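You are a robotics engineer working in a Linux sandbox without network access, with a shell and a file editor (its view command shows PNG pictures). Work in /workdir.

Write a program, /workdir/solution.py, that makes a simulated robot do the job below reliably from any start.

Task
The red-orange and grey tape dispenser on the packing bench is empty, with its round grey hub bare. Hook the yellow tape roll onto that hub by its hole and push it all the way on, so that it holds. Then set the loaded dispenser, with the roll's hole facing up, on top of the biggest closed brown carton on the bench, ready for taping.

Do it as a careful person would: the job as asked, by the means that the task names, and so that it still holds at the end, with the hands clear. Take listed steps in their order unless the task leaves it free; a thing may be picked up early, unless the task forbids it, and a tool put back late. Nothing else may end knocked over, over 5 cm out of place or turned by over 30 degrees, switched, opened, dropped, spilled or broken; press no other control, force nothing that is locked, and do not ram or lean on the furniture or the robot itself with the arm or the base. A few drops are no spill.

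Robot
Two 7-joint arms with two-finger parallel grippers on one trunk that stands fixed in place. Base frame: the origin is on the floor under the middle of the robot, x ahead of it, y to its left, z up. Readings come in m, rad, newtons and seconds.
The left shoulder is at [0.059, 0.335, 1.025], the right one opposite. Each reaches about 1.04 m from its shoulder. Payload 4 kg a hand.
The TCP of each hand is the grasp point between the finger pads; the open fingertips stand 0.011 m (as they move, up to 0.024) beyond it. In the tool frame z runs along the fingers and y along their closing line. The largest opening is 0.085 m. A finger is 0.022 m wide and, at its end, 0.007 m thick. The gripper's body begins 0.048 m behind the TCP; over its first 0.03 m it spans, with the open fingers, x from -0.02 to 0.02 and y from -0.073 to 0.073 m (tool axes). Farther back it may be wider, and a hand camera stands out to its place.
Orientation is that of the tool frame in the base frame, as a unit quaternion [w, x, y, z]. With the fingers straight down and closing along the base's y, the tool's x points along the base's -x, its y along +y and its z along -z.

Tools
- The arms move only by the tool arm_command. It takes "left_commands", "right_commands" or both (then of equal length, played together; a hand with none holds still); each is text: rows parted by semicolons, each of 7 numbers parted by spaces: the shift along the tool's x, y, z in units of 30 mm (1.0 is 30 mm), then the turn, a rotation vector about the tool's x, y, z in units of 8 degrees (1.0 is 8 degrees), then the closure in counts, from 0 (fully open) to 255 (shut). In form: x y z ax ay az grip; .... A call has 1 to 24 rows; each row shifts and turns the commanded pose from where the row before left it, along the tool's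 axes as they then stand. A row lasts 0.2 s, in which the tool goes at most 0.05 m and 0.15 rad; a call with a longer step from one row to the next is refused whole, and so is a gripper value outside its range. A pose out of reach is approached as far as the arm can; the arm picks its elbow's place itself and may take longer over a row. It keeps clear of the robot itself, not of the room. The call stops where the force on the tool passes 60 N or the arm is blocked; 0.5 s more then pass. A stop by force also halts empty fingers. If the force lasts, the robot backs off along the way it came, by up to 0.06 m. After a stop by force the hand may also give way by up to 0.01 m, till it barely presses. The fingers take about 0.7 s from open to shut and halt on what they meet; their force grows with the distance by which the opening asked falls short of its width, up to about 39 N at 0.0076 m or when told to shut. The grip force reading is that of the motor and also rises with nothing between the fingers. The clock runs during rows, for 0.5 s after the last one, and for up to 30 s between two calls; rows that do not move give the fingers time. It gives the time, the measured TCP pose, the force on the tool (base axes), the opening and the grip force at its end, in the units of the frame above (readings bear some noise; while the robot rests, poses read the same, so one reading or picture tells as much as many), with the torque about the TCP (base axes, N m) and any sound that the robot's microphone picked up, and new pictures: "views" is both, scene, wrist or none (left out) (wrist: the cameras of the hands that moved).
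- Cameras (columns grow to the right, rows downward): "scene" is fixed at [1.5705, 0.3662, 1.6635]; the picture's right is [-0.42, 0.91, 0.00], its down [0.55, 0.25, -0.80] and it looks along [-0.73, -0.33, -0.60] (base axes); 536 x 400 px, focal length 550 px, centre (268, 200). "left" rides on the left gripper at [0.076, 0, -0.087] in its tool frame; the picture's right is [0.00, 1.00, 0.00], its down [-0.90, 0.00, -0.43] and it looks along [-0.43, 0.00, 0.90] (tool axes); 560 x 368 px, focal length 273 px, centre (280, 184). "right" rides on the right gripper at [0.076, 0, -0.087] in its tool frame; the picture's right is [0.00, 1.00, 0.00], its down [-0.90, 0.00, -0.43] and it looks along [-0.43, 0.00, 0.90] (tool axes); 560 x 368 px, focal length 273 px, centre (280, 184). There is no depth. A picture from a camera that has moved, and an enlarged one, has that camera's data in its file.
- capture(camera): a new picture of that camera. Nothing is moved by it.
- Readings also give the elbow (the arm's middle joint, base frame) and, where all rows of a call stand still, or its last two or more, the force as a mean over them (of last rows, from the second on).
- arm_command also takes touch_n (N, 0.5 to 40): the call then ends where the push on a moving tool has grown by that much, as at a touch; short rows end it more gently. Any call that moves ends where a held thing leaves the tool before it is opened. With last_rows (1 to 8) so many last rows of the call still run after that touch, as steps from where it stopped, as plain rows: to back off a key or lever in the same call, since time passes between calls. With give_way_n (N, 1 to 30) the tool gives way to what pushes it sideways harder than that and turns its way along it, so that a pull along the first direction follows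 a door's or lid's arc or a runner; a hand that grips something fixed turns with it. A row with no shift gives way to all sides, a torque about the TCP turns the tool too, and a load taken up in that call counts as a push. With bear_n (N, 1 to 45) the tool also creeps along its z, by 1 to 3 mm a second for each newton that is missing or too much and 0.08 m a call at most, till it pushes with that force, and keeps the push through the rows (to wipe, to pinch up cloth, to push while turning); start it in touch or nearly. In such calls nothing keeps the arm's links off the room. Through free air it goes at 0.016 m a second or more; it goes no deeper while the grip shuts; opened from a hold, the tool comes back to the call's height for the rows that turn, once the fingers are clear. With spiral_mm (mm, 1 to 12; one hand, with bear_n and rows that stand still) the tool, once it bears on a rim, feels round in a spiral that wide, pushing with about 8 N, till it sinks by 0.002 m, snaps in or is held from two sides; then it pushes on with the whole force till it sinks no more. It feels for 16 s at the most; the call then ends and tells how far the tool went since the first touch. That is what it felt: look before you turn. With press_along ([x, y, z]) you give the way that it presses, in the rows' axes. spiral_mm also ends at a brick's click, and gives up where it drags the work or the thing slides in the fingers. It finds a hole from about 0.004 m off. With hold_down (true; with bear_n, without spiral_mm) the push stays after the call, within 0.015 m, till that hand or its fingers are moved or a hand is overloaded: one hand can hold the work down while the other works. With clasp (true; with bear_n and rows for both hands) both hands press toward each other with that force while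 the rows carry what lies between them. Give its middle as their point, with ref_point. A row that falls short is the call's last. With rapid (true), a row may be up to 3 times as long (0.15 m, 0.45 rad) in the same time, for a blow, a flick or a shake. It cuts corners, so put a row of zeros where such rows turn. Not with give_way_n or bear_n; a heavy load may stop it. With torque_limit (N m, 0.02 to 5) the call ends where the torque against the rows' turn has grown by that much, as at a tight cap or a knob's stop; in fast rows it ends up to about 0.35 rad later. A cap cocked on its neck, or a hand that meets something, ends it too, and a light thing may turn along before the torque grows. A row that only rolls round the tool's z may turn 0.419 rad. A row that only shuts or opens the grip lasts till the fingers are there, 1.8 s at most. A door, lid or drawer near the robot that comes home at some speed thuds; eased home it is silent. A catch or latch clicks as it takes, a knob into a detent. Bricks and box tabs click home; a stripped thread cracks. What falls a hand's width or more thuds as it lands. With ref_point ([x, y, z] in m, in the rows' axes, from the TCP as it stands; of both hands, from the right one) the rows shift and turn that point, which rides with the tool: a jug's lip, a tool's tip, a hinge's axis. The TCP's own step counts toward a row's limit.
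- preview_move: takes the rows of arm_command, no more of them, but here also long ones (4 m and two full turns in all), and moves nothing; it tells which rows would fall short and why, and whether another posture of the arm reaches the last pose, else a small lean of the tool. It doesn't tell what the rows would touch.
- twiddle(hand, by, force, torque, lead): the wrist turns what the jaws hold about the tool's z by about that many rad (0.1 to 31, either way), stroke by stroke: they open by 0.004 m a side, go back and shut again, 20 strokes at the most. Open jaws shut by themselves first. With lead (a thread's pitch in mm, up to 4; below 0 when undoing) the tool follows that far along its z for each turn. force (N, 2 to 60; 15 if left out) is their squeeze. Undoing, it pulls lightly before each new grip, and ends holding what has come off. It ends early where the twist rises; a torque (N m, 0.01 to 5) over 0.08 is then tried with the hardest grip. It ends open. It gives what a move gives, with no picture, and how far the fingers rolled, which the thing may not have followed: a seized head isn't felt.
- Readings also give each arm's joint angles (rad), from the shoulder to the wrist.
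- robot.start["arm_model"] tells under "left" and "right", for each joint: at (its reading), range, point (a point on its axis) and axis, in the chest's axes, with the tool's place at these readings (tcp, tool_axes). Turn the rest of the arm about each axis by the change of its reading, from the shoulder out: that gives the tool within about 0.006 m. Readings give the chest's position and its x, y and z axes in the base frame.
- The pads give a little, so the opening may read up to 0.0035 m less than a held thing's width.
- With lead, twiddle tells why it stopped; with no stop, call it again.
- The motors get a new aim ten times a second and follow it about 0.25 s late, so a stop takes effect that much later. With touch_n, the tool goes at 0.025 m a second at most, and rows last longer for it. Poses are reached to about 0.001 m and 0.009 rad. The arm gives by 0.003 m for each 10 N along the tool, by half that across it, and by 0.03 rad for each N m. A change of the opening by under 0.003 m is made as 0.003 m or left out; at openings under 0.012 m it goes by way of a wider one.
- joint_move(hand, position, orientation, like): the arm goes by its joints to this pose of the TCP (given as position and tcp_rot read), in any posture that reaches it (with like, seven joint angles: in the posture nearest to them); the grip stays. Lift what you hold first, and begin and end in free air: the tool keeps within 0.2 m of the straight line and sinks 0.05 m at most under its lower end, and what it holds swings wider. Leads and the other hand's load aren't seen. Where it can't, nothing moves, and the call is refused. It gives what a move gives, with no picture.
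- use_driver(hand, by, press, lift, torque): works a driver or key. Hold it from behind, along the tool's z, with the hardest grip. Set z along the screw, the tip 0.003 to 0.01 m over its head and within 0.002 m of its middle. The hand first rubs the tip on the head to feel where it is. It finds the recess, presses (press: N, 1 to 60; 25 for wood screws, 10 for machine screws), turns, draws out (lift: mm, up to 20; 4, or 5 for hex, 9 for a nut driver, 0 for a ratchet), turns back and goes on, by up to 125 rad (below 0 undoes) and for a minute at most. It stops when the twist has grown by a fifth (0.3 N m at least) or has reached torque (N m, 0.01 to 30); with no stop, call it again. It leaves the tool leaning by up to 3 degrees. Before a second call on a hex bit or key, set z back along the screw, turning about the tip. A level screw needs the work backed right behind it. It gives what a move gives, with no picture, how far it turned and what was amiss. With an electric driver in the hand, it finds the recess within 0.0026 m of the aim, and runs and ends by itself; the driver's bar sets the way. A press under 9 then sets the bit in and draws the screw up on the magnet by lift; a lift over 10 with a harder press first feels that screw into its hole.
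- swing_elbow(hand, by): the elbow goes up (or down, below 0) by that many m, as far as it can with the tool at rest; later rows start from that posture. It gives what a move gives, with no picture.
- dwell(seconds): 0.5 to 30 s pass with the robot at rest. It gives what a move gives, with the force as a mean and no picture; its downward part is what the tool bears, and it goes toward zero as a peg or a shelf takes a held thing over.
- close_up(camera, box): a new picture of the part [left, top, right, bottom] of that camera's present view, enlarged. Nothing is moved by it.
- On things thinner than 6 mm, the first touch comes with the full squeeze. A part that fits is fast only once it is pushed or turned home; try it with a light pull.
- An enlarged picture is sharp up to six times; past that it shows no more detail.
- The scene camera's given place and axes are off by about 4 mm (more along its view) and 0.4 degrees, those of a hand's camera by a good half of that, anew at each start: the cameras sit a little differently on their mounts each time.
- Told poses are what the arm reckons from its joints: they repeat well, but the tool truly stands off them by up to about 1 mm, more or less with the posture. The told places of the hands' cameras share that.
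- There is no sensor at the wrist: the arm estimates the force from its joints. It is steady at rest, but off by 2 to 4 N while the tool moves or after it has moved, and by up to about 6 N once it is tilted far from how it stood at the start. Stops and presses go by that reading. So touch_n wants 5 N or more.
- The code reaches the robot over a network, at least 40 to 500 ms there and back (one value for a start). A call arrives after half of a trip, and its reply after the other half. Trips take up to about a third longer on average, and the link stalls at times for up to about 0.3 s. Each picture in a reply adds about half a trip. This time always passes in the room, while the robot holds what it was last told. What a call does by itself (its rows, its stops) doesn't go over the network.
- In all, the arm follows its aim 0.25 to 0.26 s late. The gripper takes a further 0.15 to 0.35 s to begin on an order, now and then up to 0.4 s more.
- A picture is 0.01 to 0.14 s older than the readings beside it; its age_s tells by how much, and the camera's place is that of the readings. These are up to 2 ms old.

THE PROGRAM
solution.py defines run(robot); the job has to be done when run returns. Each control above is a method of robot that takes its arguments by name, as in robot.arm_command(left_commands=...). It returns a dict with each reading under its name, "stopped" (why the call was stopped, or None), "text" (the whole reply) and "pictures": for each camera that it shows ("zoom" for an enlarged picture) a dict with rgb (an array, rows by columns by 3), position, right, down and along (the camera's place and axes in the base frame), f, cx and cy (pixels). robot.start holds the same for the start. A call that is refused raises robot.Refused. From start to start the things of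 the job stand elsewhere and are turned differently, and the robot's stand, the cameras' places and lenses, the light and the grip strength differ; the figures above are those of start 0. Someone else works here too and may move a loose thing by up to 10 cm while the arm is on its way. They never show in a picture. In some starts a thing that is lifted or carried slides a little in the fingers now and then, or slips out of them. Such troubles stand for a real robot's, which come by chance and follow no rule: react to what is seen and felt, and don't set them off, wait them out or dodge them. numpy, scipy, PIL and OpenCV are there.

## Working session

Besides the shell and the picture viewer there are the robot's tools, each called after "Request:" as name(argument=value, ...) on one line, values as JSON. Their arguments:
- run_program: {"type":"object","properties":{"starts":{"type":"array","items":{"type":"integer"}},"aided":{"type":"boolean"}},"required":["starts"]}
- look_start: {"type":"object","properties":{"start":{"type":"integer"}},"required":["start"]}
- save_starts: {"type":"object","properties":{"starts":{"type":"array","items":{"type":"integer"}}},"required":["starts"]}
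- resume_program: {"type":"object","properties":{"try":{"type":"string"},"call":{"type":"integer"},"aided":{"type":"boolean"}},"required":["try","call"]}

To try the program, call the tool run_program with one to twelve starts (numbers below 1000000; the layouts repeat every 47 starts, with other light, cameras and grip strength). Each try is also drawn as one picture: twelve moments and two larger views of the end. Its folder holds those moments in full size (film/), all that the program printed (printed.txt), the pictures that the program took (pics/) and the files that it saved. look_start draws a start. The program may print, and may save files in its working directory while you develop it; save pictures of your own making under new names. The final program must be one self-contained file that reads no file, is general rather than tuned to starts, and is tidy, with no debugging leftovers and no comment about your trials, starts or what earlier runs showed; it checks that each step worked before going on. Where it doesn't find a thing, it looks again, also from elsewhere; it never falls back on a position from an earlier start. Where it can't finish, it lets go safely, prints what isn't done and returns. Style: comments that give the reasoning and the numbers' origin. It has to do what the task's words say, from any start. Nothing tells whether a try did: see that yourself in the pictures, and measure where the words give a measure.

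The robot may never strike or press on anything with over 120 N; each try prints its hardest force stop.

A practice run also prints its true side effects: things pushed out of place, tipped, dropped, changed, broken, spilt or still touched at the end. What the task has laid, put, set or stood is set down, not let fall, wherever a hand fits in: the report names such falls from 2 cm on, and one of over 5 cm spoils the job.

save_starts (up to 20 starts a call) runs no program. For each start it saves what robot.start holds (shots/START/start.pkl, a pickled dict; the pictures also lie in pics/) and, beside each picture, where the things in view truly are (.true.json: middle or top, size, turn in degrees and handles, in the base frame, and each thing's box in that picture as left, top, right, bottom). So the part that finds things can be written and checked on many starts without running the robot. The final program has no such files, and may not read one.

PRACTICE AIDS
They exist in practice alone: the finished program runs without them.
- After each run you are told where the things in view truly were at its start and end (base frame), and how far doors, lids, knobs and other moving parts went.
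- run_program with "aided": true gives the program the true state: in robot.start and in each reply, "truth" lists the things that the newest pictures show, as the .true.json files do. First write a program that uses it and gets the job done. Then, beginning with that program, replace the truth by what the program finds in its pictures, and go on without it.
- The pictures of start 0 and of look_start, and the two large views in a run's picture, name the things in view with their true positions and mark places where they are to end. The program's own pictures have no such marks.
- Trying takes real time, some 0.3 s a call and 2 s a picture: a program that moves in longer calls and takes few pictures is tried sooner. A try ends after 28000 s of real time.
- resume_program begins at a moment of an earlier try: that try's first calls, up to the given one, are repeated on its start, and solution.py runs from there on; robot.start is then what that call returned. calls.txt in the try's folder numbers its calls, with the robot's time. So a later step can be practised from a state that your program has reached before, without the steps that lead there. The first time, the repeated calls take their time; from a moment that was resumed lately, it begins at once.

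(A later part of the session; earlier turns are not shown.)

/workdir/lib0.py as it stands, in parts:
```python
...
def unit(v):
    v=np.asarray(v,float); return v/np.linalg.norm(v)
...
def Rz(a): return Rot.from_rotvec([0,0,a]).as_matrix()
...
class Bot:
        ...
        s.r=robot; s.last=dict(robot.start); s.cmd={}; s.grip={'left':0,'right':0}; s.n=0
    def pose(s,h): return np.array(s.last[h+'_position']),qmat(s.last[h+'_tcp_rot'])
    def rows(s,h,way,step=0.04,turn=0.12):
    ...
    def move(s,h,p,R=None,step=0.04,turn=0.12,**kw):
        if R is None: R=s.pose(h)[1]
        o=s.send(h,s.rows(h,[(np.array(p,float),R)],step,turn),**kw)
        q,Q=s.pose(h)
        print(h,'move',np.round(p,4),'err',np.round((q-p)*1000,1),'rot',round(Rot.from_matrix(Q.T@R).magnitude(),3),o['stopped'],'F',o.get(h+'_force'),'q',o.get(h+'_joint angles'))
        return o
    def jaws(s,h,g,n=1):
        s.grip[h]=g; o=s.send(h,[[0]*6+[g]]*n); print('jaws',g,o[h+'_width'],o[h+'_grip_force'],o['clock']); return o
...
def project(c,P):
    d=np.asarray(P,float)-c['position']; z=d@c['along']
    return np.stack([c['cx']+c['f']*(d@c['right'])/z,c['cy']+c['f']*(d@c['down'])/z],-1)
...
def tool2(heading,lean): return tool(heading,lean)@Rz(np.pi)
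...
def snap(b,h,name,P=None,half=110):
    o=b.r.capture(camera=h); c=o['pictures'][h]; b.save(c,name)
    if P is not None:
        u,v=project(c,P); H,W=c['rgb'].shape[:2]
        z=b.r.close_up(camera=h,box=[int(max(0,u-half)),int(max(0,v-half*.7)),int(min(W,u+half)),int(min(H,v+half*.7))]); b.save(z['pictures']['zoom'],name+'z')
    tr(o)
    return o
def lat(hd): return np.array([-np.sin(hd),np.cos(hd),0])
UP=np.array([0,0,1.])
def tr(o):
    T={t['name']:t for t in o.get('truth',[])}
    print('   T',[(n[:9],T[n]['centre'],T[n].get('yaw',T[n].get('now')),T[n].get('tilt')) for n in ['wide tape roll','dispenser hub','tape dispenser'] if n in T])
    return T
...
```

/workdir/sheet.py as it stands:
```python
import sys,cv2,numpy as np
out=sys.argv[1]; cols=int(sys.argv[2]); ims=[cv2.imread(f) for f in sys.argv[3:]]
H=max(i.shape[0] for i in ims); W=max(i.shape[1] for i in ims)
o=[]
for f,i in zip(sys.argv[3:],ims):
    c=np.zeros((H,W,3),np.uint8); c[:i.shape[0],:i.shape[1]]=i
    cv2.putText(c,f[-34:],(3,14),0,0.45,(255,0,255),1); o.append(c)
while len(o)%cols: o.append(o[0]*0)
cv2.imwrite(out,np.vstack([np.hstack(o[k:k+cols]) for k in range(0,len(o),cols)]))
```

Request:
resume_program(try="007_start0", call=71, aided=true)

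```text
start 0: the program ran to its end; ended at 114 s after 18 calls; force stops 0; side effects: none; picture: runs/008_start0/film.png
truly, at the start (base frame, m): dispenser hub middle [0.86, 0.073, 0.743], turned to -0.0 degrees (shut 0.0, open 360.0); tape dispenser middle [0.852, 0.053, 0.749], turned -169.0 degrees; big carton middle [0.838, -0.158, 0.775], turned -161.0 degrees; wide tape roll middle [0.72, 0.23, 0.74], turned -90.0 degrees
truly, at the end (base frame, m): dispenser hub middle [0.843, -0.156, 0.873], turned to -17.4 degrees (shut 0.0, open 360.0); tape dispenser middle [0.834, -0.175, 0.879], turned -173.0 degrees; big carton middle [0.838, -0.158, 0.775], turned -161.0 degrees; packing carton front flap middle [0.92, 0.415, 0.87], turned to 6.0 degrees (shut -90.0, open 60.0); packing carton right flap middle [0.98, 0.331, 0.866], turned to 5.0 degrees (shut -90.0, open 60.0); packing carton left flap middle [0.98, 0.5, 0.866], turned to 7.0 degrees (shut -90.0, open 60.0); packing carton middle [0.98, 0.415, 0.773], turned -90.0 degrees
truly, parts that move: dispenser hub turns from 0 (shut) to 360 (open) degrees: -0 at the start, -19.7 to -0 on the way, -17.4 at the end; packing carton right flap turns from -90 (shut) to 60 (open) degrees: 5 at the start, 5 to 5 on the way, 5 at the end; packing carton front flap turns from -90 (shut) to 60 (open) degrees: 6 at the start, 6 to 6 on the way, 6 at the end; packing carton left flap turns from -90 (shut) to 60 (open) degrees: 7 at the start, 7 to 7 on the way, 7 at the end; sheet end turns from -120 (shut) to 120 (open) degrees: 0 at the start, 0 to 0 on the way, 0 at the end; packing carton back flap turns from -90 (shut) to 60 (open) degrees: 4 at the start, 4 to 4 on the way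, 4 at the end
175, 0.879], -174.0, 0)]
    ! stops so far: 1
right move [ 0.8422 -0.2061  0.9714] err [-0.1 -0.1 -1. ] rot 0.011 None F [1.8, -1.6, -0.6] q [0.145, 1.094, -0.094, 0.342, 0.101, 1.353, -0.07]
    ! stops so far: 1
right move [ 0.8422 -0.2061  0.9114] err [ 0.1  0.1 -1. ] rot 0.008 None F [3.7, -0.6, 1.2] q [0.138, 1.084, -0.093, 0.559, 0.105, 1.148, -0.086]
    ! stops so far: 1
jaws 255 0.0432 37.8 99.1
   T [('wide tape', [0.841, -0.157, 0.873], -119.0, 0), ('dispenser', [0.841, -0.157, 0.873], -17.9, None), ('tape disp', [0.831, -0.176, 0.88], -173.0, 0)]
    ! stops so far: 1
    ! stopped in row 5 (right hand): the held thing left the tool; the commanded pose is now the measured one
right move [ 0.8422 -0.2061  1.0114] err [ -0.   -0.2 -57.9] rot 0.004 stopped in row 5 (right hand): the held thing left the tool; the commanded pose is now the measured one F [3.1, -0.6, -0.4] q [0.147, 1.089, -0.087, 0.41, 0.101, 1.293, -0.08]
   T [('wide tape', [0.843, -0.156, 0.873], -118.0, 0), ('dispenser', [0.843, -0.156, 0.873], -17.4, None), ('tape disp', [0.834, -0.175, 0.879], -173.0, 0)]
    ! stops so far: 1
right move [ 0.7  -0.25  1.2 ] err [-0.5  0.  -0.7] rot 0.006 None F [2.9, -2.0, 0.8] q [0.093, 0.178, -0.054, 1.67, 0.175, 0.248, -0.176]
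   T [('wide tape', [0.843, -0.156, 0.873], -118.0, 0), ('dispenser', [0.843, -0.156, 0.873], -17.4, None), ('tape disp', [0.834, -0.175, 0.879], -173.0, 0)]
    ! stops so far: 1
right move [ 0.7  -0.25  1.2 ] err [-0.1  0.   0.1] rot 0.005 None F [3.3, -1.0, 1.9] q [0.473, 0.429, 0.442, 2.164, 0.009, -1.164, -0.182]
   T [('wide tape', [0.843, -0.156, 0.873], -118.0, 0), ('dispenser', [0.843, -0.156, 0.873], -17.4, None), ('tape disp', [0.834, -0.175, 0.879], -173.0, 0)]
    ! stops so far: 1
right move [ 0.6  -0.25  1.3 ] err [-0.1  0.7 -0.1] rot 0.007 None F [1.9, -0.3, 1.2] q [0.639, 0.721, 0.665, 2.211, -0.353, -2.044, -0.443]
   T [('dispenser', [0.843, -0.156, 0.873], -17.4, None), ('tape disp', [0.834, -0.175, 0.879], -173.0, 0)]
    ! stops so far: 1
right move [ 0.6  -0.25  1.3 ] err [-0.4  1.1 -0.2] rot 0.004 None F [2.0, -1.2, 2.2] q [0.728, 1.276, 1.082, 1.614, -1.192, -1.993, -0.808]
   T [('dispenser', [0.843, -0.156, 0.873], -17.4, None), ('tape disp', [0.834, -0.175, 0.879], -173.0, 0)]
   T [('dispenser', [0.843, -0.156, 0.873], -17.4, None), ('tape disp', [0.834, -0.175, 0.879], -173.0, 0)]
   T [('dispenser', [0.843, -0.156, 0.873], -17.4, None), ('tape disp', [0.834, -0.175, 0.879], -173.0, 0)]
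```

```bash
cd /workdir; cat runs/008_start0/calls.txt | tail -19 | tr '\n' ';'; grep -v "stops so" runs/008_start0/printed.txt | head -12| cut -c1-260; ls runs/008_start0/pics/*.png | tail -12; python3 sheet.py v/a.png 3 $(ls runs/008_start0/pics/*.png | grep -v -e 000_ -e scene -e left | tail -8 | head -3)
```

```text
71 92.5 s capture;72 92.6 s capture;73 94.5 s arm_command;74 97.4 s arm_command;75 99.1 s arm_command;76 99.2 s capture;77 100.7 s arm_command;78 100.8 s capture;79 103.3 s arm_command;80 103.3 s capture;81 105.9 s arm_command;82 106.0 s capture;83 108.5 s arm_command;84 108.5 s capture;85 110.7 s arm_command;86 110.8 s capture;87 113.4 s dwell;88 113.4 s capture;89 113.5 s capture;   T [('wide tape', [0.841, -0.156, 0.873], -121.0, 0), ('dispenser', [0.841, -0.156, 0.873], -19.7, None), ('tape disp', [0.832, -0.175, 0.879], -174.0, 0)]
right move [ 0.8422 -0.2061  0.9714] err [-0.1 -0.1 -1. ] rot 0.011 None F [1.8, -1.6, -0.6] q [0.145, 1.094, -0.094, 0.342, 0.101, 1.353, -0.07]
right move [ 0.8422 -0.2061  0.9114] err [ 0.1  0.1 -1. ] rot 0.008 None F [3.7, -0.6, 1.2] q [0.138, 1.084, -0.093, 0.559, 0.105, 1.148, -0.086]
jaws 255 0.0432 37.8 99.1
   T [('wide tape', [0.841, -0.157, 0.873], -119.0, 0), ('dispenser', [0.841, -0.157, 0.873], -17.9, None), ('tape disp', [0.831, -0.176, 0.88], -173.0, 0)]
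    ! stopped in row 5 (right hand): the held thing left the tool; the commanded pose is now the measured one
right move [ 0.8422 -0.2061  1.0114] err [ -0.   -0.2 -57.9] rot 0.004 stopped in row 5 (right hand): the held thing left the tool; the commanded pose is now the measured one F [3.1, -0.6, -0.4] q [0.147, 1.089, -0.087, 0.41, 0.101, 1.293, -0.08]
   T [('wide tape', [0.843, -0.156, 0.873], -118.0, 0), ('dispenser', [0.843, -0.156, 0.873], -17.4, None), ('tape disp', [0.834, -0.175, 0.879], -173.0, 0)]
right move [ 0.7  -0.25  1.2 ] err [-0.5  0.  -0.7] rot 0.006 None F [2.9, -2.0, 0.8] q [0.093, 0.178, -0.054, 1.67, 0.175, 0.248, -0.176]
   T [('wide tape', [0.843, -0.156, 0.873], -118.0, 0), ('dispenser', [0.843, -0.156, 0.873], -17.4, None), ('tape disp', [0.834, -0.175, 0.879], -173.0, 0)]
right move [ 0.7  -0.25  1.2 ] err [-0.1  0.   0.1] rot 0.005 None F [3.3, -1.0, 1.9] q [0.473, 0.429, 0.442, 2.164, 0.009, -1.164, -0.182]
   T [('wide tape', [0.843, -0.156, 0.873], -118.0, 0), ('dispenser', [0.843, -0.156, 0.873], -17.4, None), ('tape disp', [0.834, -0.175, 0.879], -173.0, 0)]
runs/008_start0/pics/087_right.png
runs/008_start0/pics/088_right.png
runs/008_start0/pics/093_right.png
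runs/008_start0/pics/095_right.png
runs/008_start0/pics/097_right.png
runs/008_start0/pics/100_right.png
runs/008_start0/pics/102_right.png
runs/008_start0/pics/104_right.png
runs/008_start0/pics/107_right.png
runs/008_start0/pics/108_scene.png
```

View /workdir/v/a.png

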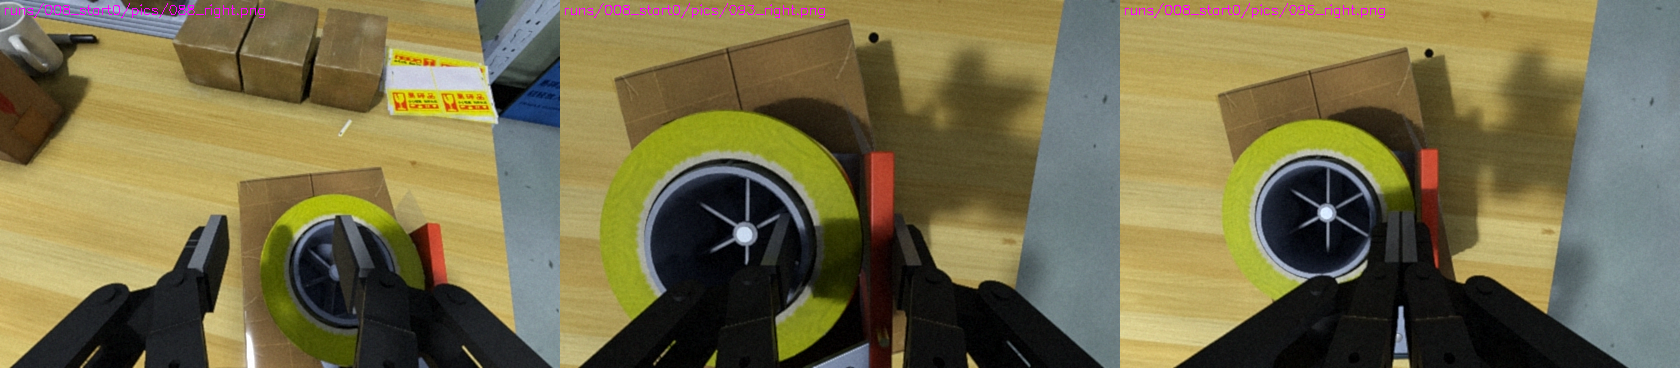

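```bash
cd /workdir; cat > e4.py <<'E'
def run(robot):
    b=Bot(robot); b.grip['right']=90
    T=tr(robot.capture(camera='right'))
    hub=np.array(T['dispenser hub']['centre']); hub[2]+=0.033
    hd=np.radians(T['tape dispenser']['yaw']+180); ln=np.radians(20); R=tool2(hd,ln)
    g=hub-lat(hd)*0.050+UP*(-0.019+0.022*np.cos(ln)+0.011*np.sin(ln))-0.004*unit(np.r_[R[:2,2],0])
    b.move('right',g+UP*0.06,R); b.jaws('right',90)
    b.move('right',g,R,step=0.01,touch_n=8)
    b.jaws('right',255); snap(b,'right','a')
    for d in [0.01,0.02,0.03,0.05,0.1]:
        o=b.move('right',g+UP*d,R,step=0.01); print(o['right_width']); snap(b,'right','a')
        if o['stopped']: return
    p=np.array([0.7,-0.25,1.2])
    for a in [60,100,140,175]:
        o=b.move('right',p+UP*(0.1 if a>100 else 0)-np.array([0.1,0,0])*(a>120),tool2(hd,np.radians(a)),turn=0.08); snap(b,'right','a')
        if o['stopped']: return
    robot.dwell(seconds=2); snap(b,'right','a'); snap(b,'scene','a')
E
cat lib0.py e4.py > solution.py
```

```text
(no output)
```

Request:
resume_program(try="008_start0", call=78, aided=true)

```text
start 0: the program ran to its end; ended at 130 s after 27 calls; force stops 0; side effects: dispenser was dropped, not set down; picture: runs/009_start0/film.png
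truly, at the start (base frame, m): dispenser hub middle [0.86, 0.073, 0.743], turned to -0.0 degrees (shut 0.0, open 360.0); tape dispenser middle [0.852, 0.053, 0.749], turned -169.0 degrees; big carton middle [0.838, -0.158, 0.775], turned -161.0 degrees; wide tape roll middle [0.72, 0.23, 0.74], turned -90.0 degrees
truly, at the end (base frame, m): dispenser hub middle [0.862, -0.203, 0.873], turned to -22.9 degrees (shut 0.0, open 360.0); tape dispenser middle [0.862, -0.224, 0.879], turned -148.0 degrees; big carton middle [0.839, -0.159, 0.775], turned -161.0 degrees; packing carton front flap middle [0.92, 0.415, 0.87], turned to 6.0 degrees (shut -90.0, open 60.0); packing carton right flap middle [0.98, 0.331, 0.866], turned to 5.0 degrees (shut -90.0, open 60.0); packing carton left flap middle [0.98, 0.5, 0.866], turned to 7.0 degrees (shut -90.0, open 60.0); wide tape roll middle [0.862, -0.203, 0.873], turned -98.0 degrees; packing carton middle [0.98, 0.415, 0.773], turned -90.0 degrees
truly, parts that move: dispenser hub turns from 0 (shut) to 360 (open) degrees: -0 at the start, -22.9 to -0 on the way, -22.9 at the end; packing carton front flap turns from -90 (shut) to 60 (open) degrees: 6 at the start, 6 to 6 on the way, 6 at the end; packing carton right flap turns from -90 (shut) to 60 (open) degrees: 5 at the start, 5 to 5 on the way, 5 at the end; packing carton left flap turns from -90 (shut) to 60 (open) degrees: 7 at the start, 7 to 7 on the way, 7 at the end; sheet end turns from -120 (shut) to 120 (open) degrees: 0 at the start, 0 to 0 on the way, 0 at the end; packing carton back flap turns from -90 (shut) to 60 (open) degrees: 4 at the start, 4 to 4 on the way, 4 at the end
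62, -0.203, 0.873], -22.9, None), ('tape disp', [0.862, -0.224, 0.879], -148.0, 0)]
    ! stops so far: 1
right move [ 0.8411 -0.2071  1.0604] err [ -0.8   0.4 -61.8] rot 0.02 None F [0.5, -1.1, -1.0] q [0.159, 1.114, -0.033, 0.206, 0.049, 1.464, -0.061]
0.0
   T [('wide tape', [0.862, -0.203, 0.873], -98.0, 0), ('dispenser', [0.862, -0.203, 0.873], -22.9, None), ('tape disp', [0.862, -0.224, 0.879], -148.0, 0)]
    ! right hand out of reach, approached as far as the arm can: row 3 (row 3: joint 4 at its end (1 is at the shoulder); short by 0.008 m and 0.0 rad)
    ! stops so far: 1
right move [ 0.8411 -0.2071  1.1104] err [ -2.1   1.1 -93.5] rot 0.023 None F [3.6, -1.8, 1.8] q [0.162, 1.169, -0.028, 0.021, 0.045, 1.588, -0.056]
0.0
   T [('wide tape', [0.862, -0.203, 0.873], -98.0, 0), ('dispenser', [0.862, -0.203, 0.873], -22.9, None), ('tape disp', [0.862, -0.224, 0.879], -148.0, 0)]
    ! stops so far: 1
right move [ 0.7  -0.25  1.2 ] err [ -2.9   3.2 -96.3] rot 0.019 None F [3.5, -1.0, 0.4] q [0.251, 0.267, 0.138, 1.897, 0.143, -0.08, -0.183]
   T [('wide tape', [0.862, -0.203, 0.873], -98.0, 0), ('dispenser', [0.862, -0.203, 0.873], -22.9, None), ('tape disp', [0.862, -0.224, 0.879], -148.0, 0)]
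    ! stops so far: 1
right move [ 0.7  -0.25  1.2 ] err [ -4.    2.4 -95.5] rot 0.025 None F [2.8, 0.8, 2.5] q [0.326, 0.688, 0.243, 2.234, -0.061, -1.518, -0.145]
   T [('wide tape', [0.862, -0.203, 0.873], -98.0, 0), ('dispenser', [0.862, -0.203, 0.873], -22.9, None), ('tape disp', [0.862, -0.224, 0.879], -148.0, 0)]
    ! stops so far: 1
right move [ 0.6  -0.25  1.3 ] err [ -4.2   3.3 -96.4] rot 0.02 None F [2.2, 0.2, 0.7] q [0.794, 1.147, 0.876, 2.206, -0.819, -2.051, -0.894]
   T [('wide tape', [0.862, -0.203, 0.873], -98.0, 0), ('dispenser', [0.862, -0.203, 0.873], -22.9, None), ('tape disp', [0.862, -0.224, 0.879], -148.0, 0)]
    ! stops so far: 1
right move [ 0.6  -0.25  1.3 ] err [ -5.3   4.5 -95.8] rot 0.02 None F [-0.8, -0.5, 2.6] q [0.794, 1.618, 1.257, 1.564, -1.56, -1.834, -0.874]
   T [('wide tape', [0.862, -0.203, 0.873], -98.0, 0), ('dispenser', [0.862, -0.203, 0.873], -22.9, None), ('tape disp', [0.862, -0.224, 0.879], -148.0, 0)]
   T [('wide tape', [0.862, -0.203, 0.873], -98.0, 0), ('dispenser', [0.862, -0.203, 0.873], -22.9, None), ('tape disp', [0.862, -0.224, 0.879], -148.0, 0)]
   T [('wide tape', [0.862, -0.203, 0.873], -98.0, 0), ('dispenser', [0.862, -0.203, 0.873], -22.9, None), ('tape disp', [0.862, -0.224, 0.879], -148.0, 0)]
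```

```bash
cd /workdir; grep -v "stops so" runs/009_start0/printed.txt | head -24| cut -c1-230; python3 sheet.py v/a.png 3 $(ls runs/009_start0/pics/*.png | grep -v -e 000_ -e scene -e left | tail -12 | head -6)
```

```text
   T [('wide tape', [0.839, -0.157, 0.972], -118.0, 0), ('dispenser', [0.839, -0.157, 0.972], -17.7, None), ('tape disp', [0.83, -0.176, 0.978], -173.0, 0)]
    ! right hand out of reach, approached as far as the arm can: row 1 (row 1: joint 4 at its end (1 is at the shoulder); short by 0.031 m and 0.017 rad)
right move [ 0.8411 -0.2071  1.0704] err [ -0.9   0.6 -60.4] rot 0.02 None F [1.9, 0.3, 0.9] q [0.161, 1.171, -0.044, 0.038, 0.061, 1.574, -0.056]
jaws 90 0.0547 0.1 104.0
right move [ 0.8411 -0.2071  1.0104] err [  0.3   0.9 -60.8] rot 0.02 None F [2.4, -1.4, -0.2] q [0.155, 1.07, -0.037, 0.463, 0.054, 1.253, -0.072]
jaws 255 0.0 31.1 108.5
   T [('wide tape', [0.862, -0.203, 0.873], -98.0, 0), ('dispenser', [0.862, -0.203, 0.873], -22.9, None), ('tape disp', [0.862, -0.224, 0.879], -148.0, 0)]
right move [ 0.8411 -0.2071  1.0204] err [  0.3   0.7 -60.3] rot 0.02 None F [1.2, -0.3, -1.7] q [0.155, 1.072, -0.037, 0.424, 0.054, 1.288, -0.07]
0.0
   T [('wide tape', [0.862, -0.203, 0.873], -98.0, 0), ('dispenser', [0.862, -0.203, 0.873], -22.9, None), ('tape disp', [0.862, -0.224, 0.879], -148.0, 0)]
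right move [ 0.8411 -0.2071  1.0304] err [ -0.    0.9 -60.8] rot 0.02 None F [3.1, -1.0, 0.1] q [0.157, 1.077, -0.037, 0.38, 0.052, 1.326, -0.068]
0.0
   T [('wide tape', [0.862, -0.203, 0.873], -98.0, 0), ('dispenser', [0.862, -0.203, 0.873], -22.9, None), ('tape disp', [0.862, -0.224, 0.879], -148.0, 0)]
right move [ 0.8411 -0.2071  1.0404] err [ -0.3   0.8 -60.6] rot 0.02 None F [2.4, -0.5, 0.2] q [0.157, 1.082, -0.035, 0.339, 0.052, 1.363, -0.066]
0.0
   T [('wide tape', [0.862, -0.203, 0.873], -98.0, 0), ('dispenser', [0.862, -0.203, 0.873], -22.9, None), ('tape disp', [0.862, -0.224, 0.879], -148.0, 0)]
right move [ 0.8411 -0.2071  1.0604] err [ -0.8   0.4 -61.8] rot 0.02 None F [0.5, -1.1, -1.0] q [0.159, 1.114, -0.033, 0.206, 0.049, 1.464, -0.061]
0.0
   T [('wide tape', [0.862, -0.203, 0.873], -98.0, 0), ('dispenser', [0.862, -0.203, 0.873], -22.9, None), ('tape disp', [0.862, -0.224, 0.879], -148.0, 0)]
    ! right hand out of reach, approached as far as the arm can: row 3 (row 3: joint 4 at its end (1 is at the shoulder); short by 0.008 m and 0.0 rad)
right move [ 0.8411 -0.2071  1.1104] err [ -2.1   1.1 -93.5] rot 0.023 None F [3.6, -1.8, 1.8] q [0.162, 1.169, -0.028, 0.021, 0.045, 1.588, -0.056]
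0.0
   T [('wide tape', [0.862, -0.203, 0.873], -98.0, 0), ('dispenser', [0.862, -0.203, 0.873], -22.9, None), ('tape disp', [0.862, -0.224, 0.879], -148.0, 0)]
right move [ 0.7  -0.25  1.2 ] err [ -2.9   3.2 -96.3] rot 0.019 None F [3.5, -1.0, 0.4] q [0.251, 0.267, 0.138, 1.897, 0.143, -0.08, -0.183]
```

View /workdir/v/a.png

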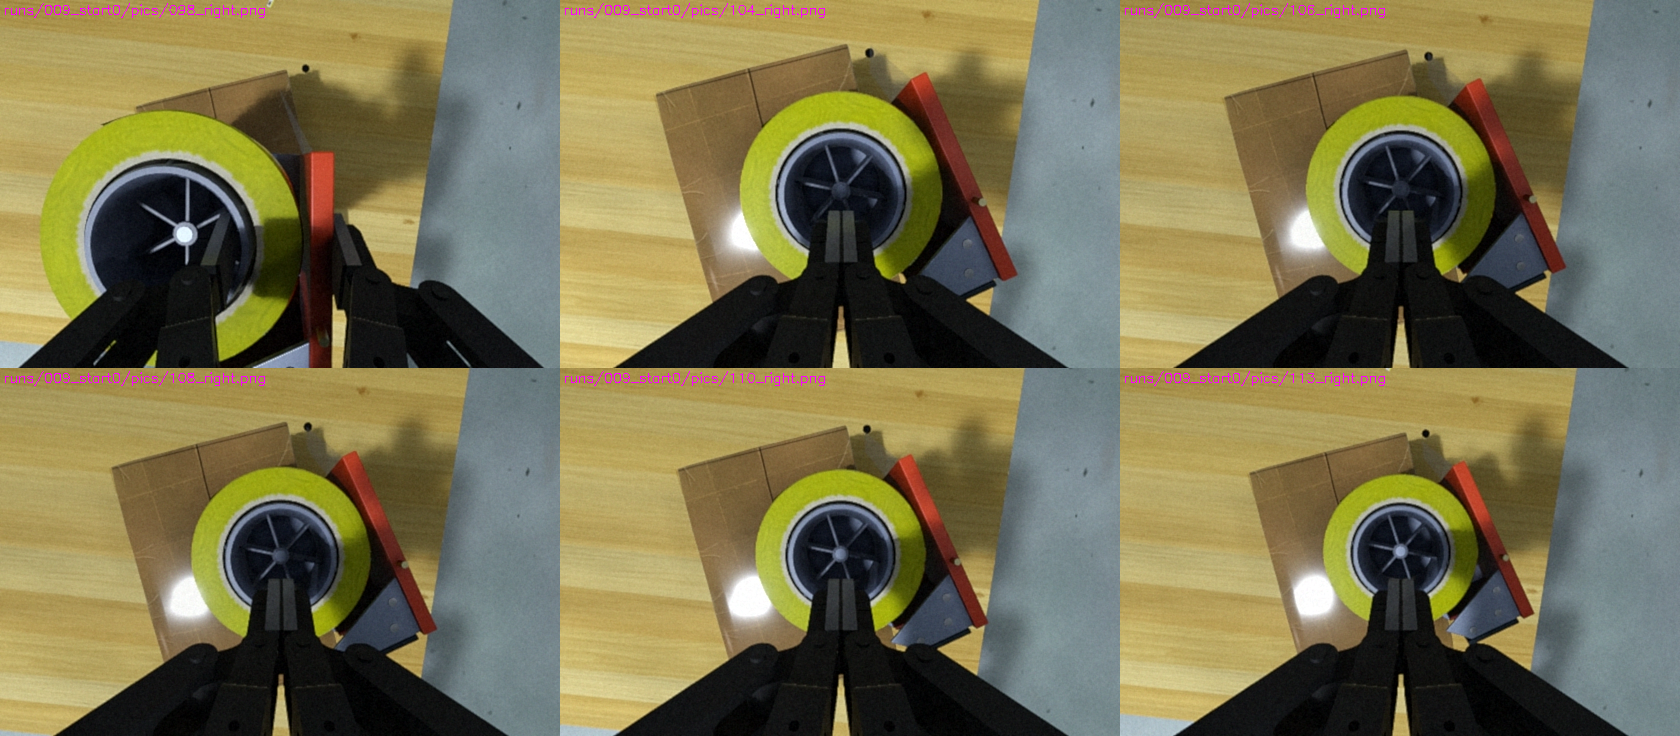

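```bash
cd /workdir; cat > e4.py <<'E'
def run(robot):
    b=Bot(robot); b.grip['right']=255
    o=robot.dwell(seconds=0.5); b.last.update(o); print(o['right_width'])
    if o['right_width']<0.03: return
    hd=np.radians(7)
    p=np.array([0.7,-0.25,1.15])
    for a in [50,100,140,175]:
        o=b.move('right',p+UP*(0.15 if a>100 else 0)-np.array([0.1,0,0])*(a>120),tool2(hd,np.radians(a)),turn=0.08); snap(b,'right','a')
        if o['stopped']: return
    robot.dwell(seconds=2); snap(b,'right','a'); snap(b,'scene','a')
E
cat lib0.py e4.py > solution.py
```

```text
(no output)
```

Request:
resume_program(try="008_start0", call=78, aided=true)

```text
start 0: the program ran to its end; ended at 118 s after 12 calls; force stops 0; side effects: dispenser is still touched; dispenser hub is still touched; picture: runs/010_start0/film.png
truly, at the start (base frame, m): dispenser hub middle [0.86, 0.073, 0.743], turned to -0.0 degrees (shut 0.0, open 360.0); tape dispenser middle [0.852, 0.053, 0.749], turned -169.0 degrees; big carton middle [0.838, -0.158, 0.775], turned -161.0 degrees; wide tape roll middle [0.72, 0.23, 0.74], turned -90.0 degrees
truly, at the end (base frame, m): dispenser hub middle [0.613, -0.202, 1.343], turned to -17.5 degrees (shut 0.0, open 360.0); tape dispenser middle [0.622, -0.218, 1.332], turned 7.0 degrees; big carton middle [0.838, -0.158, 0.775], turned -161.0 degrees; wide tape roll middle [0.613, -0.202, 1.343], turned -52.0 degrees; packing carton front flap middle [0.92, 0.415, 0.87], turned to 6.0 degrees (shut -90.0, open 60.0); packing carton right flap middle [0.98, 0.331, 0.866], turned to 5.0 degrees (shut -90.0, open 60.0); packing carton left flap middle [0.98, 0.5, 0.866], turned to 7.0 degrees (shut -90.0, open 60.0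); packing carton middle [0.98, 0.415, 0.773], turned -90.0 degrees
truly, parts that move: dispenser hub turns from 0 (shut) to 360 (open) degrees: -0 at the start, -17.7 to -0 on the way, -17.5 at the end; packing carton front flap turns from -90 (shut) to 60 (open) degrees: 6 at the start, 6 to 6 on the way, 6 at the end; packing carton right flap turns from -90 (shut) to 60 (open) degrees: 5 at the start, 5 to 5 on the way, 5 at the end; packing carton left flap turns from -90 (shut) to 60 (open) degrees: 7 at the start, 7 to 7 on the way, 7 at the end; packing carton back flap turns from -90 (shut) to 60 (open) degrees: 4 at the start, 4 to 4 on the way, 4 at the end
0.0432
    ! stops so far: 1
right move [ 0.7  -0.25  1.15] err [ 3.1 -0.7  3.3] rot 0.008 None F [3.6, -0.3, -2.7] q [0.047, 0.262, -0.094, 1.557, 0.061, 0.459, -0.045]
   T [('wide tape', [0.718, -0.199, 1.122], -113.0, 29), ('dispenser', [0.719, -0.199, 1.122], -16.7, None), ('tape disp', [0.708, -0.219, 1.122], -172.0, 29)]
    ! stops so far: 1
right move [ 0.7  -0.25  1.15] err [ 3.5 -0.5  2.5] rot 0.01 None F [1.4, -0.1, -3.7] q [0.197, 0.531, 0.108, 2.187, 0.014, -1.311, -0.061]
   T [('wide tape', [0.736, -0.197, 1.149], -91.0, 79), ('dispenser', [0.736, -0.197, 1.149], -16.4, None), ('tape disp', [0.73, -0.216, 1.139], -169.0, 79)]
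    ! stops so far: 1
right move [ 0.6  -0.25  1.3 ] err [5.1 0.4 3.6] rot 0.009 None F [2.5, -1.2, -1.8] q [0.569, 0.686, 0.576, 2.196, -0.284, -2.047, -0.382]
   T [('wide tape', [0.632, -0.198, 1.327], -66.0, 121), ('dispenser', [0.632, -0.198, 1.327], -16.8, None), ('tape disp', [0.634, -0.216, 1.314], 6.0, 121)]
    ! stops so far: 1
right move [ 0.6  -0.25  1.3 ] err [ 4.9 -0.4  3.1] rot 0.007 None F [2.0, -1.3, -0.9] q [0.73, 1.281, 1.105, 1.609, -1.19, -1.963, -0.833]
   T [('wide tape', [0.613, -0.202, 1.342], -52.0, 155), ('dispenser', [0.613, -0.202, 1.343], -17.5, None), ('tape disp', [0.622, -0.218, 1.331], 7.0, 155)]
   T [('wide tape', [0.613, -0.202, 1.343], -52.0, 155), ('dispenser', [0.613, -0.202, 1.343], -17.5, None), ('tape disp', [0.622, -0.218, 1.332], 7.0, 155)]
   T [('wide tape', [0.613, -0.202, 1.343], -52.0, 155), ('dispenser', [0.613, -0.202, 1.343], -17.5, None), ('tape disp', [0.622, -0.218, 1.332], 7.0, 155)]
```

```bash
cd /workdir; cat > data.py <<'E'
import pickle,json,numpy as np
def load(i):
    s=pickle.load(open(f'shots/{i}/start.pkl','rb')); T={}
    for c in ['scene','left','right']:
        for t in json.load(open(f'shots/{i}/pics/000_{c}.true.json'))['things']: T[t['name']]=t
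    return s,T
E
cat > c1.py <<'E'
from lib0 import *; from data import load
def samp(c,P):
    uv=project(c,P); H,W=c['rgb'].shape[:2]
    ok=(uv[:,0]>1)&(uv[:,0]<W-2)&(uv[:,1]>1)&(uv[:,1]<H-2)
    uv=uv[ok].round().astype(int); return cv2.blur(c['rgb'].astype(np.float32),(2,2))[uv[:,1],uv[:,0]]
rng=np.random.default_rng(0)
plot=np.full((900,1500,3),255,np.uint8)
col={'wood':(0,180,220),'ctop':(0,70,140),'cside':(0,0,0),'rtop':(0,200,0),'rside':(120,120,0),'red':(0,0,255),'hub':(255,0,0)}
for i in range(50):
    s,T=load(i)
    for cam in ['scene']:
        c=s['pictures'][cam]; S={}
        P=np.c_[rng.uniform(0.6,1.05,800),rng.uniform(-0.3,0.35,800),np.full(800,.71)]
        w=samp(c,P); ref=np.median(w,0); S['wood']=w[:150]
        t=T['big carton']; R=Rz(np.radians(t['yaw']))
        S['ctop']=samp(c,np.c_[rng.uniform(-.105,.105,60),rng.uniform(-.07,.07,60),np.full(60,.065)]@R.T+t['centre'])
        L=[]
        for n,hx,hy in [((1,0,0),.115,.07),((-1,0,0),.115,.07),((0,1,0),.08,.1),((0,-1,0),.08,.1)]:
            n=R@np.array(n,float); m=np.array(t['centre'])+n*hx
            if unit(c['position']-m)@n>0.2: L.append(m+np.outer(rng.uniform(-hy,hy,30),np.cross(UP,n))+np.outer(rng.uniform(-.05,.05,30),UP))
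        if L: S['cside']=samp(c,np.vstack(L))
        if 'wide tape roll' in T:
            a=rng.uniform(0,6.3,40); m=np.array(T['wide tape roll']['centre'])
            S['rtop']=samp(c,m+np.c_[.051*np.cos(a),.051*np.sin(a),a*0+.03])
            d=c['position']-m; a=np.arctan2(d[1],d[0])+rng.uniform(-1,1,30)
            S['rside']=samp(c,m+np.c_[.0585*np.cos(a),.0585*np.sin(a),rng.uniform(-.02,.02,30)])
        t=T['tape dispenser']; R=Rz(np.radians(t['yaw'])); h=np.array(T['dispenser hub']['pivot'])
        S['red']=samp(c,h+np.c_[rng.uniform(-.035,.08,30),np.full(30,.0665),rng.uniform(.055,.07,30)]@R.T)
        a=rng.uniform(0,6.3,30); S['hub']=samp(c,h+np.c_[.02*np.cos(a),.02*np.sin(a),a*0+.066])
        if i<14: print(i,{k:np.median(v,0).astype(int).tolist() for k,v in S.items()})
        for k,v in S.items():
            v=(v+3)/(ref+3); sm=v.sum(1)
            a=(v[:,0]-v[:,1])/sm; b=v[:,2]/sm; l=np.log(sm/3)
            for x,y,z in zip(a,b,l):
                cv2.circle(plot,(int(250+x*700),int(850-y*1100)),1,col[k],-1)
                cv2.circle(plot,(int(1000+x*700),int(150-z*280)),1,col[k],-1)
for x in np.arange(-.2,.7,.1):
    for o in (250,1000): cv2.putText(plot,f'{x:.1f}',(int(o+x*700)-10,890),0,.4,(0,0,0)); cv2.line(plot,(int(o+x*700),865),(int(o+x*700),875),(0,0,0))
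for y in np.arange(0,.8,.1): cv2.putText(plot,f'{y:.1f}',(0,int(850-y*1100)),0,.4,(0,0,0))
for y in np.arange(-2.5,.6,.5): cv2.putText(plot,f'{y:.1f}',(780,int(150-y*280)),0,.4,(0,0,0))
cv2.imwrite('v/a.png',plot)
E
python3 c1.py
```

```text
0 {'wood': [190, 163, 91], 'ctop': [136, 104, 59], 'cside': [68, 45, 16], 'rtop': [189, 189, 58], 'rside': [110, 95, 1], 'red': [123, 41, 27], 'hub': [24, 29, 40]}
1 {'wood': [165, 146, 79], 'ctop': [110, 86, 47], 'cside': [63, 45, 17], 'rtop': [160, 168, 40], 'rside': [90, 79, 10], 'red': [153, 78, 68], 'hub': [6, 9, 14]}
2 {'wood': [153, 143, 78], 'ctop': [108, 93, 54], 'cside': [82, 66, 28], 'red': [94, 39, 17], 'hub': [24, 32, 46]}
3 {'wood': [211, 201, 119], 'ctop': [146, 128, 82], 'cside': [81, 73, 38], 'red': [213, 168, 177], 'hub': [20, 26, 38]}
4 {'wood': [151, 132, 66], 'ctop': [109, 86, 45], 'cside': [79, 56, 22], 'red': [133, 55, 32], 'hub': [31, 35, 43]}
5 {'wood': [141, 121, 60], 'ctop': [96, 74, 40], 'cside': [57, 47, 20], 'rtop': [133, 134, 18], 'rside': [82, 69, 19], 'red': [82, 21, 4], 'hub': [22, 26, 34]}
6 {'wood': [172, 143, 69], 'ctop': [122, 91, 48], 'cside': [88, 60, 22], 'red': [122, 44, 17], 'hub': [30, 33, 39]}
7 {'wood': [148, 138, 78], 'ctop': [100, 83, 49], 'cside': [41, 31, 12], 'red': [112, 57, 44], 'hub': [13, 19, 26]}
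8 {'wood': [180, 155, 84], 'ctop': [116, 89, 52], 'rtop': [173, 175, 48], 'rside': [99, 88, 0], 'red': [146, 56, 40], 'hub': [15, 16, 23]}
9 {'wood': [159, 135, 78], 'ctop': [121, 97, 63], 'cside': [61, 47, 19], 'red': [114, 30, 12], 'hub': [37, 39, 44]}
10 {'wood': [164, 136, 67], 'ctop': [114, 84, 42], 'cside': [108, 79, 34], 'rtop': [180, 174, 68], 'rside': [96, 81, 2], 'red': [149, 103, 70], 'hub': [20, 22, 27]}
11 {'wood': [120, 102, 55], 'ctop': [102, 84, 46], 'cside': [61, 45, 16], 'red': [45, 9, 5], 'hub': [9, 14, 19]}
12 {'wood': [177, 160, 89], 'ctop': [123, 99, 56], 'cside': [76, 56, 22], 'rtop': [173, 184, 57], 'rside': [98, 91, 3], 'red': [159, 65, 41], 'hub': [26, 32, 44]}
13 {'wood': [161, 138, 71], 'ctop': [111, 88, 56], 'cside': [95, 70, 31], 'rtop': [115, 113, 20], 'rside': [-9223372036854775808, -9223372036854775808, -9223372036854775808], 'red': [111, 66, 50], 'hub': [28, 32, 45]}
numpy/_core/fromnumeric.py:3860: RuntimeWarning: Mean of empty slice.
  return _methods._mean(a, axis=axis, dtype=dtype,
numpy/_core/_methods.py:136: RuntimeWarning: invalid value encountered in divide
  ret = um.true_divide(
/workdir/c1.py:30: RuntimeWarning: invalid value encountered in cast
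  if i<14: print(i,{k:np.median(v,0).astype(int).tolist() for k,v in S.items()})
```

View /workdir/v/a.png

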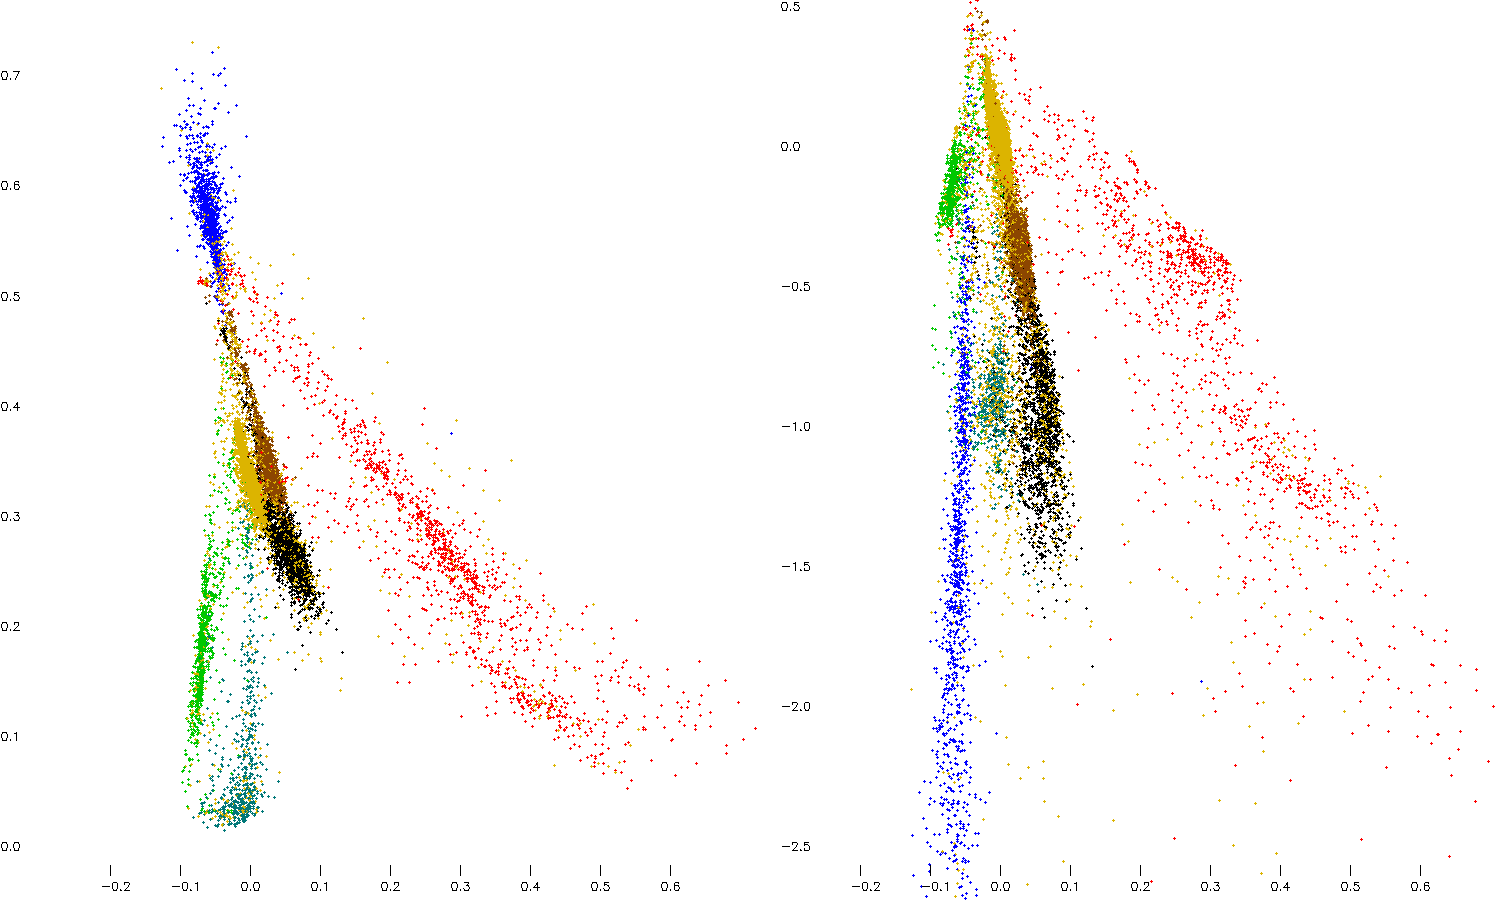

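```bash
cd /workdir; cat > c2.py <<'E'
from lib0 import *; from data import load
def woodref(c):
    X,Y=np.meshgrid(np.arange(0.55,1.1,0.01),np.arange(-0.4,0.45,0.01)); P=np.c_[X.ravel(),Y.ravel(),np.full(X.size,.71)]
    uv=project(c,P); H,W=c['rgb'].shape[:2]
    ok=(uv[:,0]>1)&(uv[:,0]<W-2)&(uv[:,1]>1)&(uv[:,1]<H-2)
    uv=uv[ok].round().astype(int); v=c['rgb'][uv[:,1],uv[:,0]].astype(float)
    v=v[(v[:,2]<0.7*v[:,0])&(v[:,2]>0.3*v[:,0])&(v[:,1]>0.7*v[:,0])]
    v=v[v[:,0]>np.percentile(v[:,0],40)]
    return np.median(v,0)
ims=[]
for i,cam in [(2,'scene'),(9,'scene'),(28,'scene'),(29,'scene'),(13,'left'),(5,'right')]:
    s,T=load(i); c=s['pictures'][cam]; ref=woodref(c)
    v=(cv2.GaussianBlur(c['rgb'].astype(np.float32),(0,0),1.0)+3)/(ref+3); sm=v.sum(2)
    a=(v[...,0]-v[...,1])/sm; b=v[...,2]/sm
    h=a+0.29*(b-1/3)
    im=cv2.applyColorMap(np.clip(128+h*2000,0,255).astype(np.uint8),cv2.COLORMAP_JET)
    im[b>0.46]=128
    im=cv2.resize(im,(536,400)); ims.append(im)
cv2.imwrite('v/a.png',np.vstack([np.hstack(ims[:3]),np.hstack(ims[3:])]))
E
python3 c2.py
```

```text
(no output)
```

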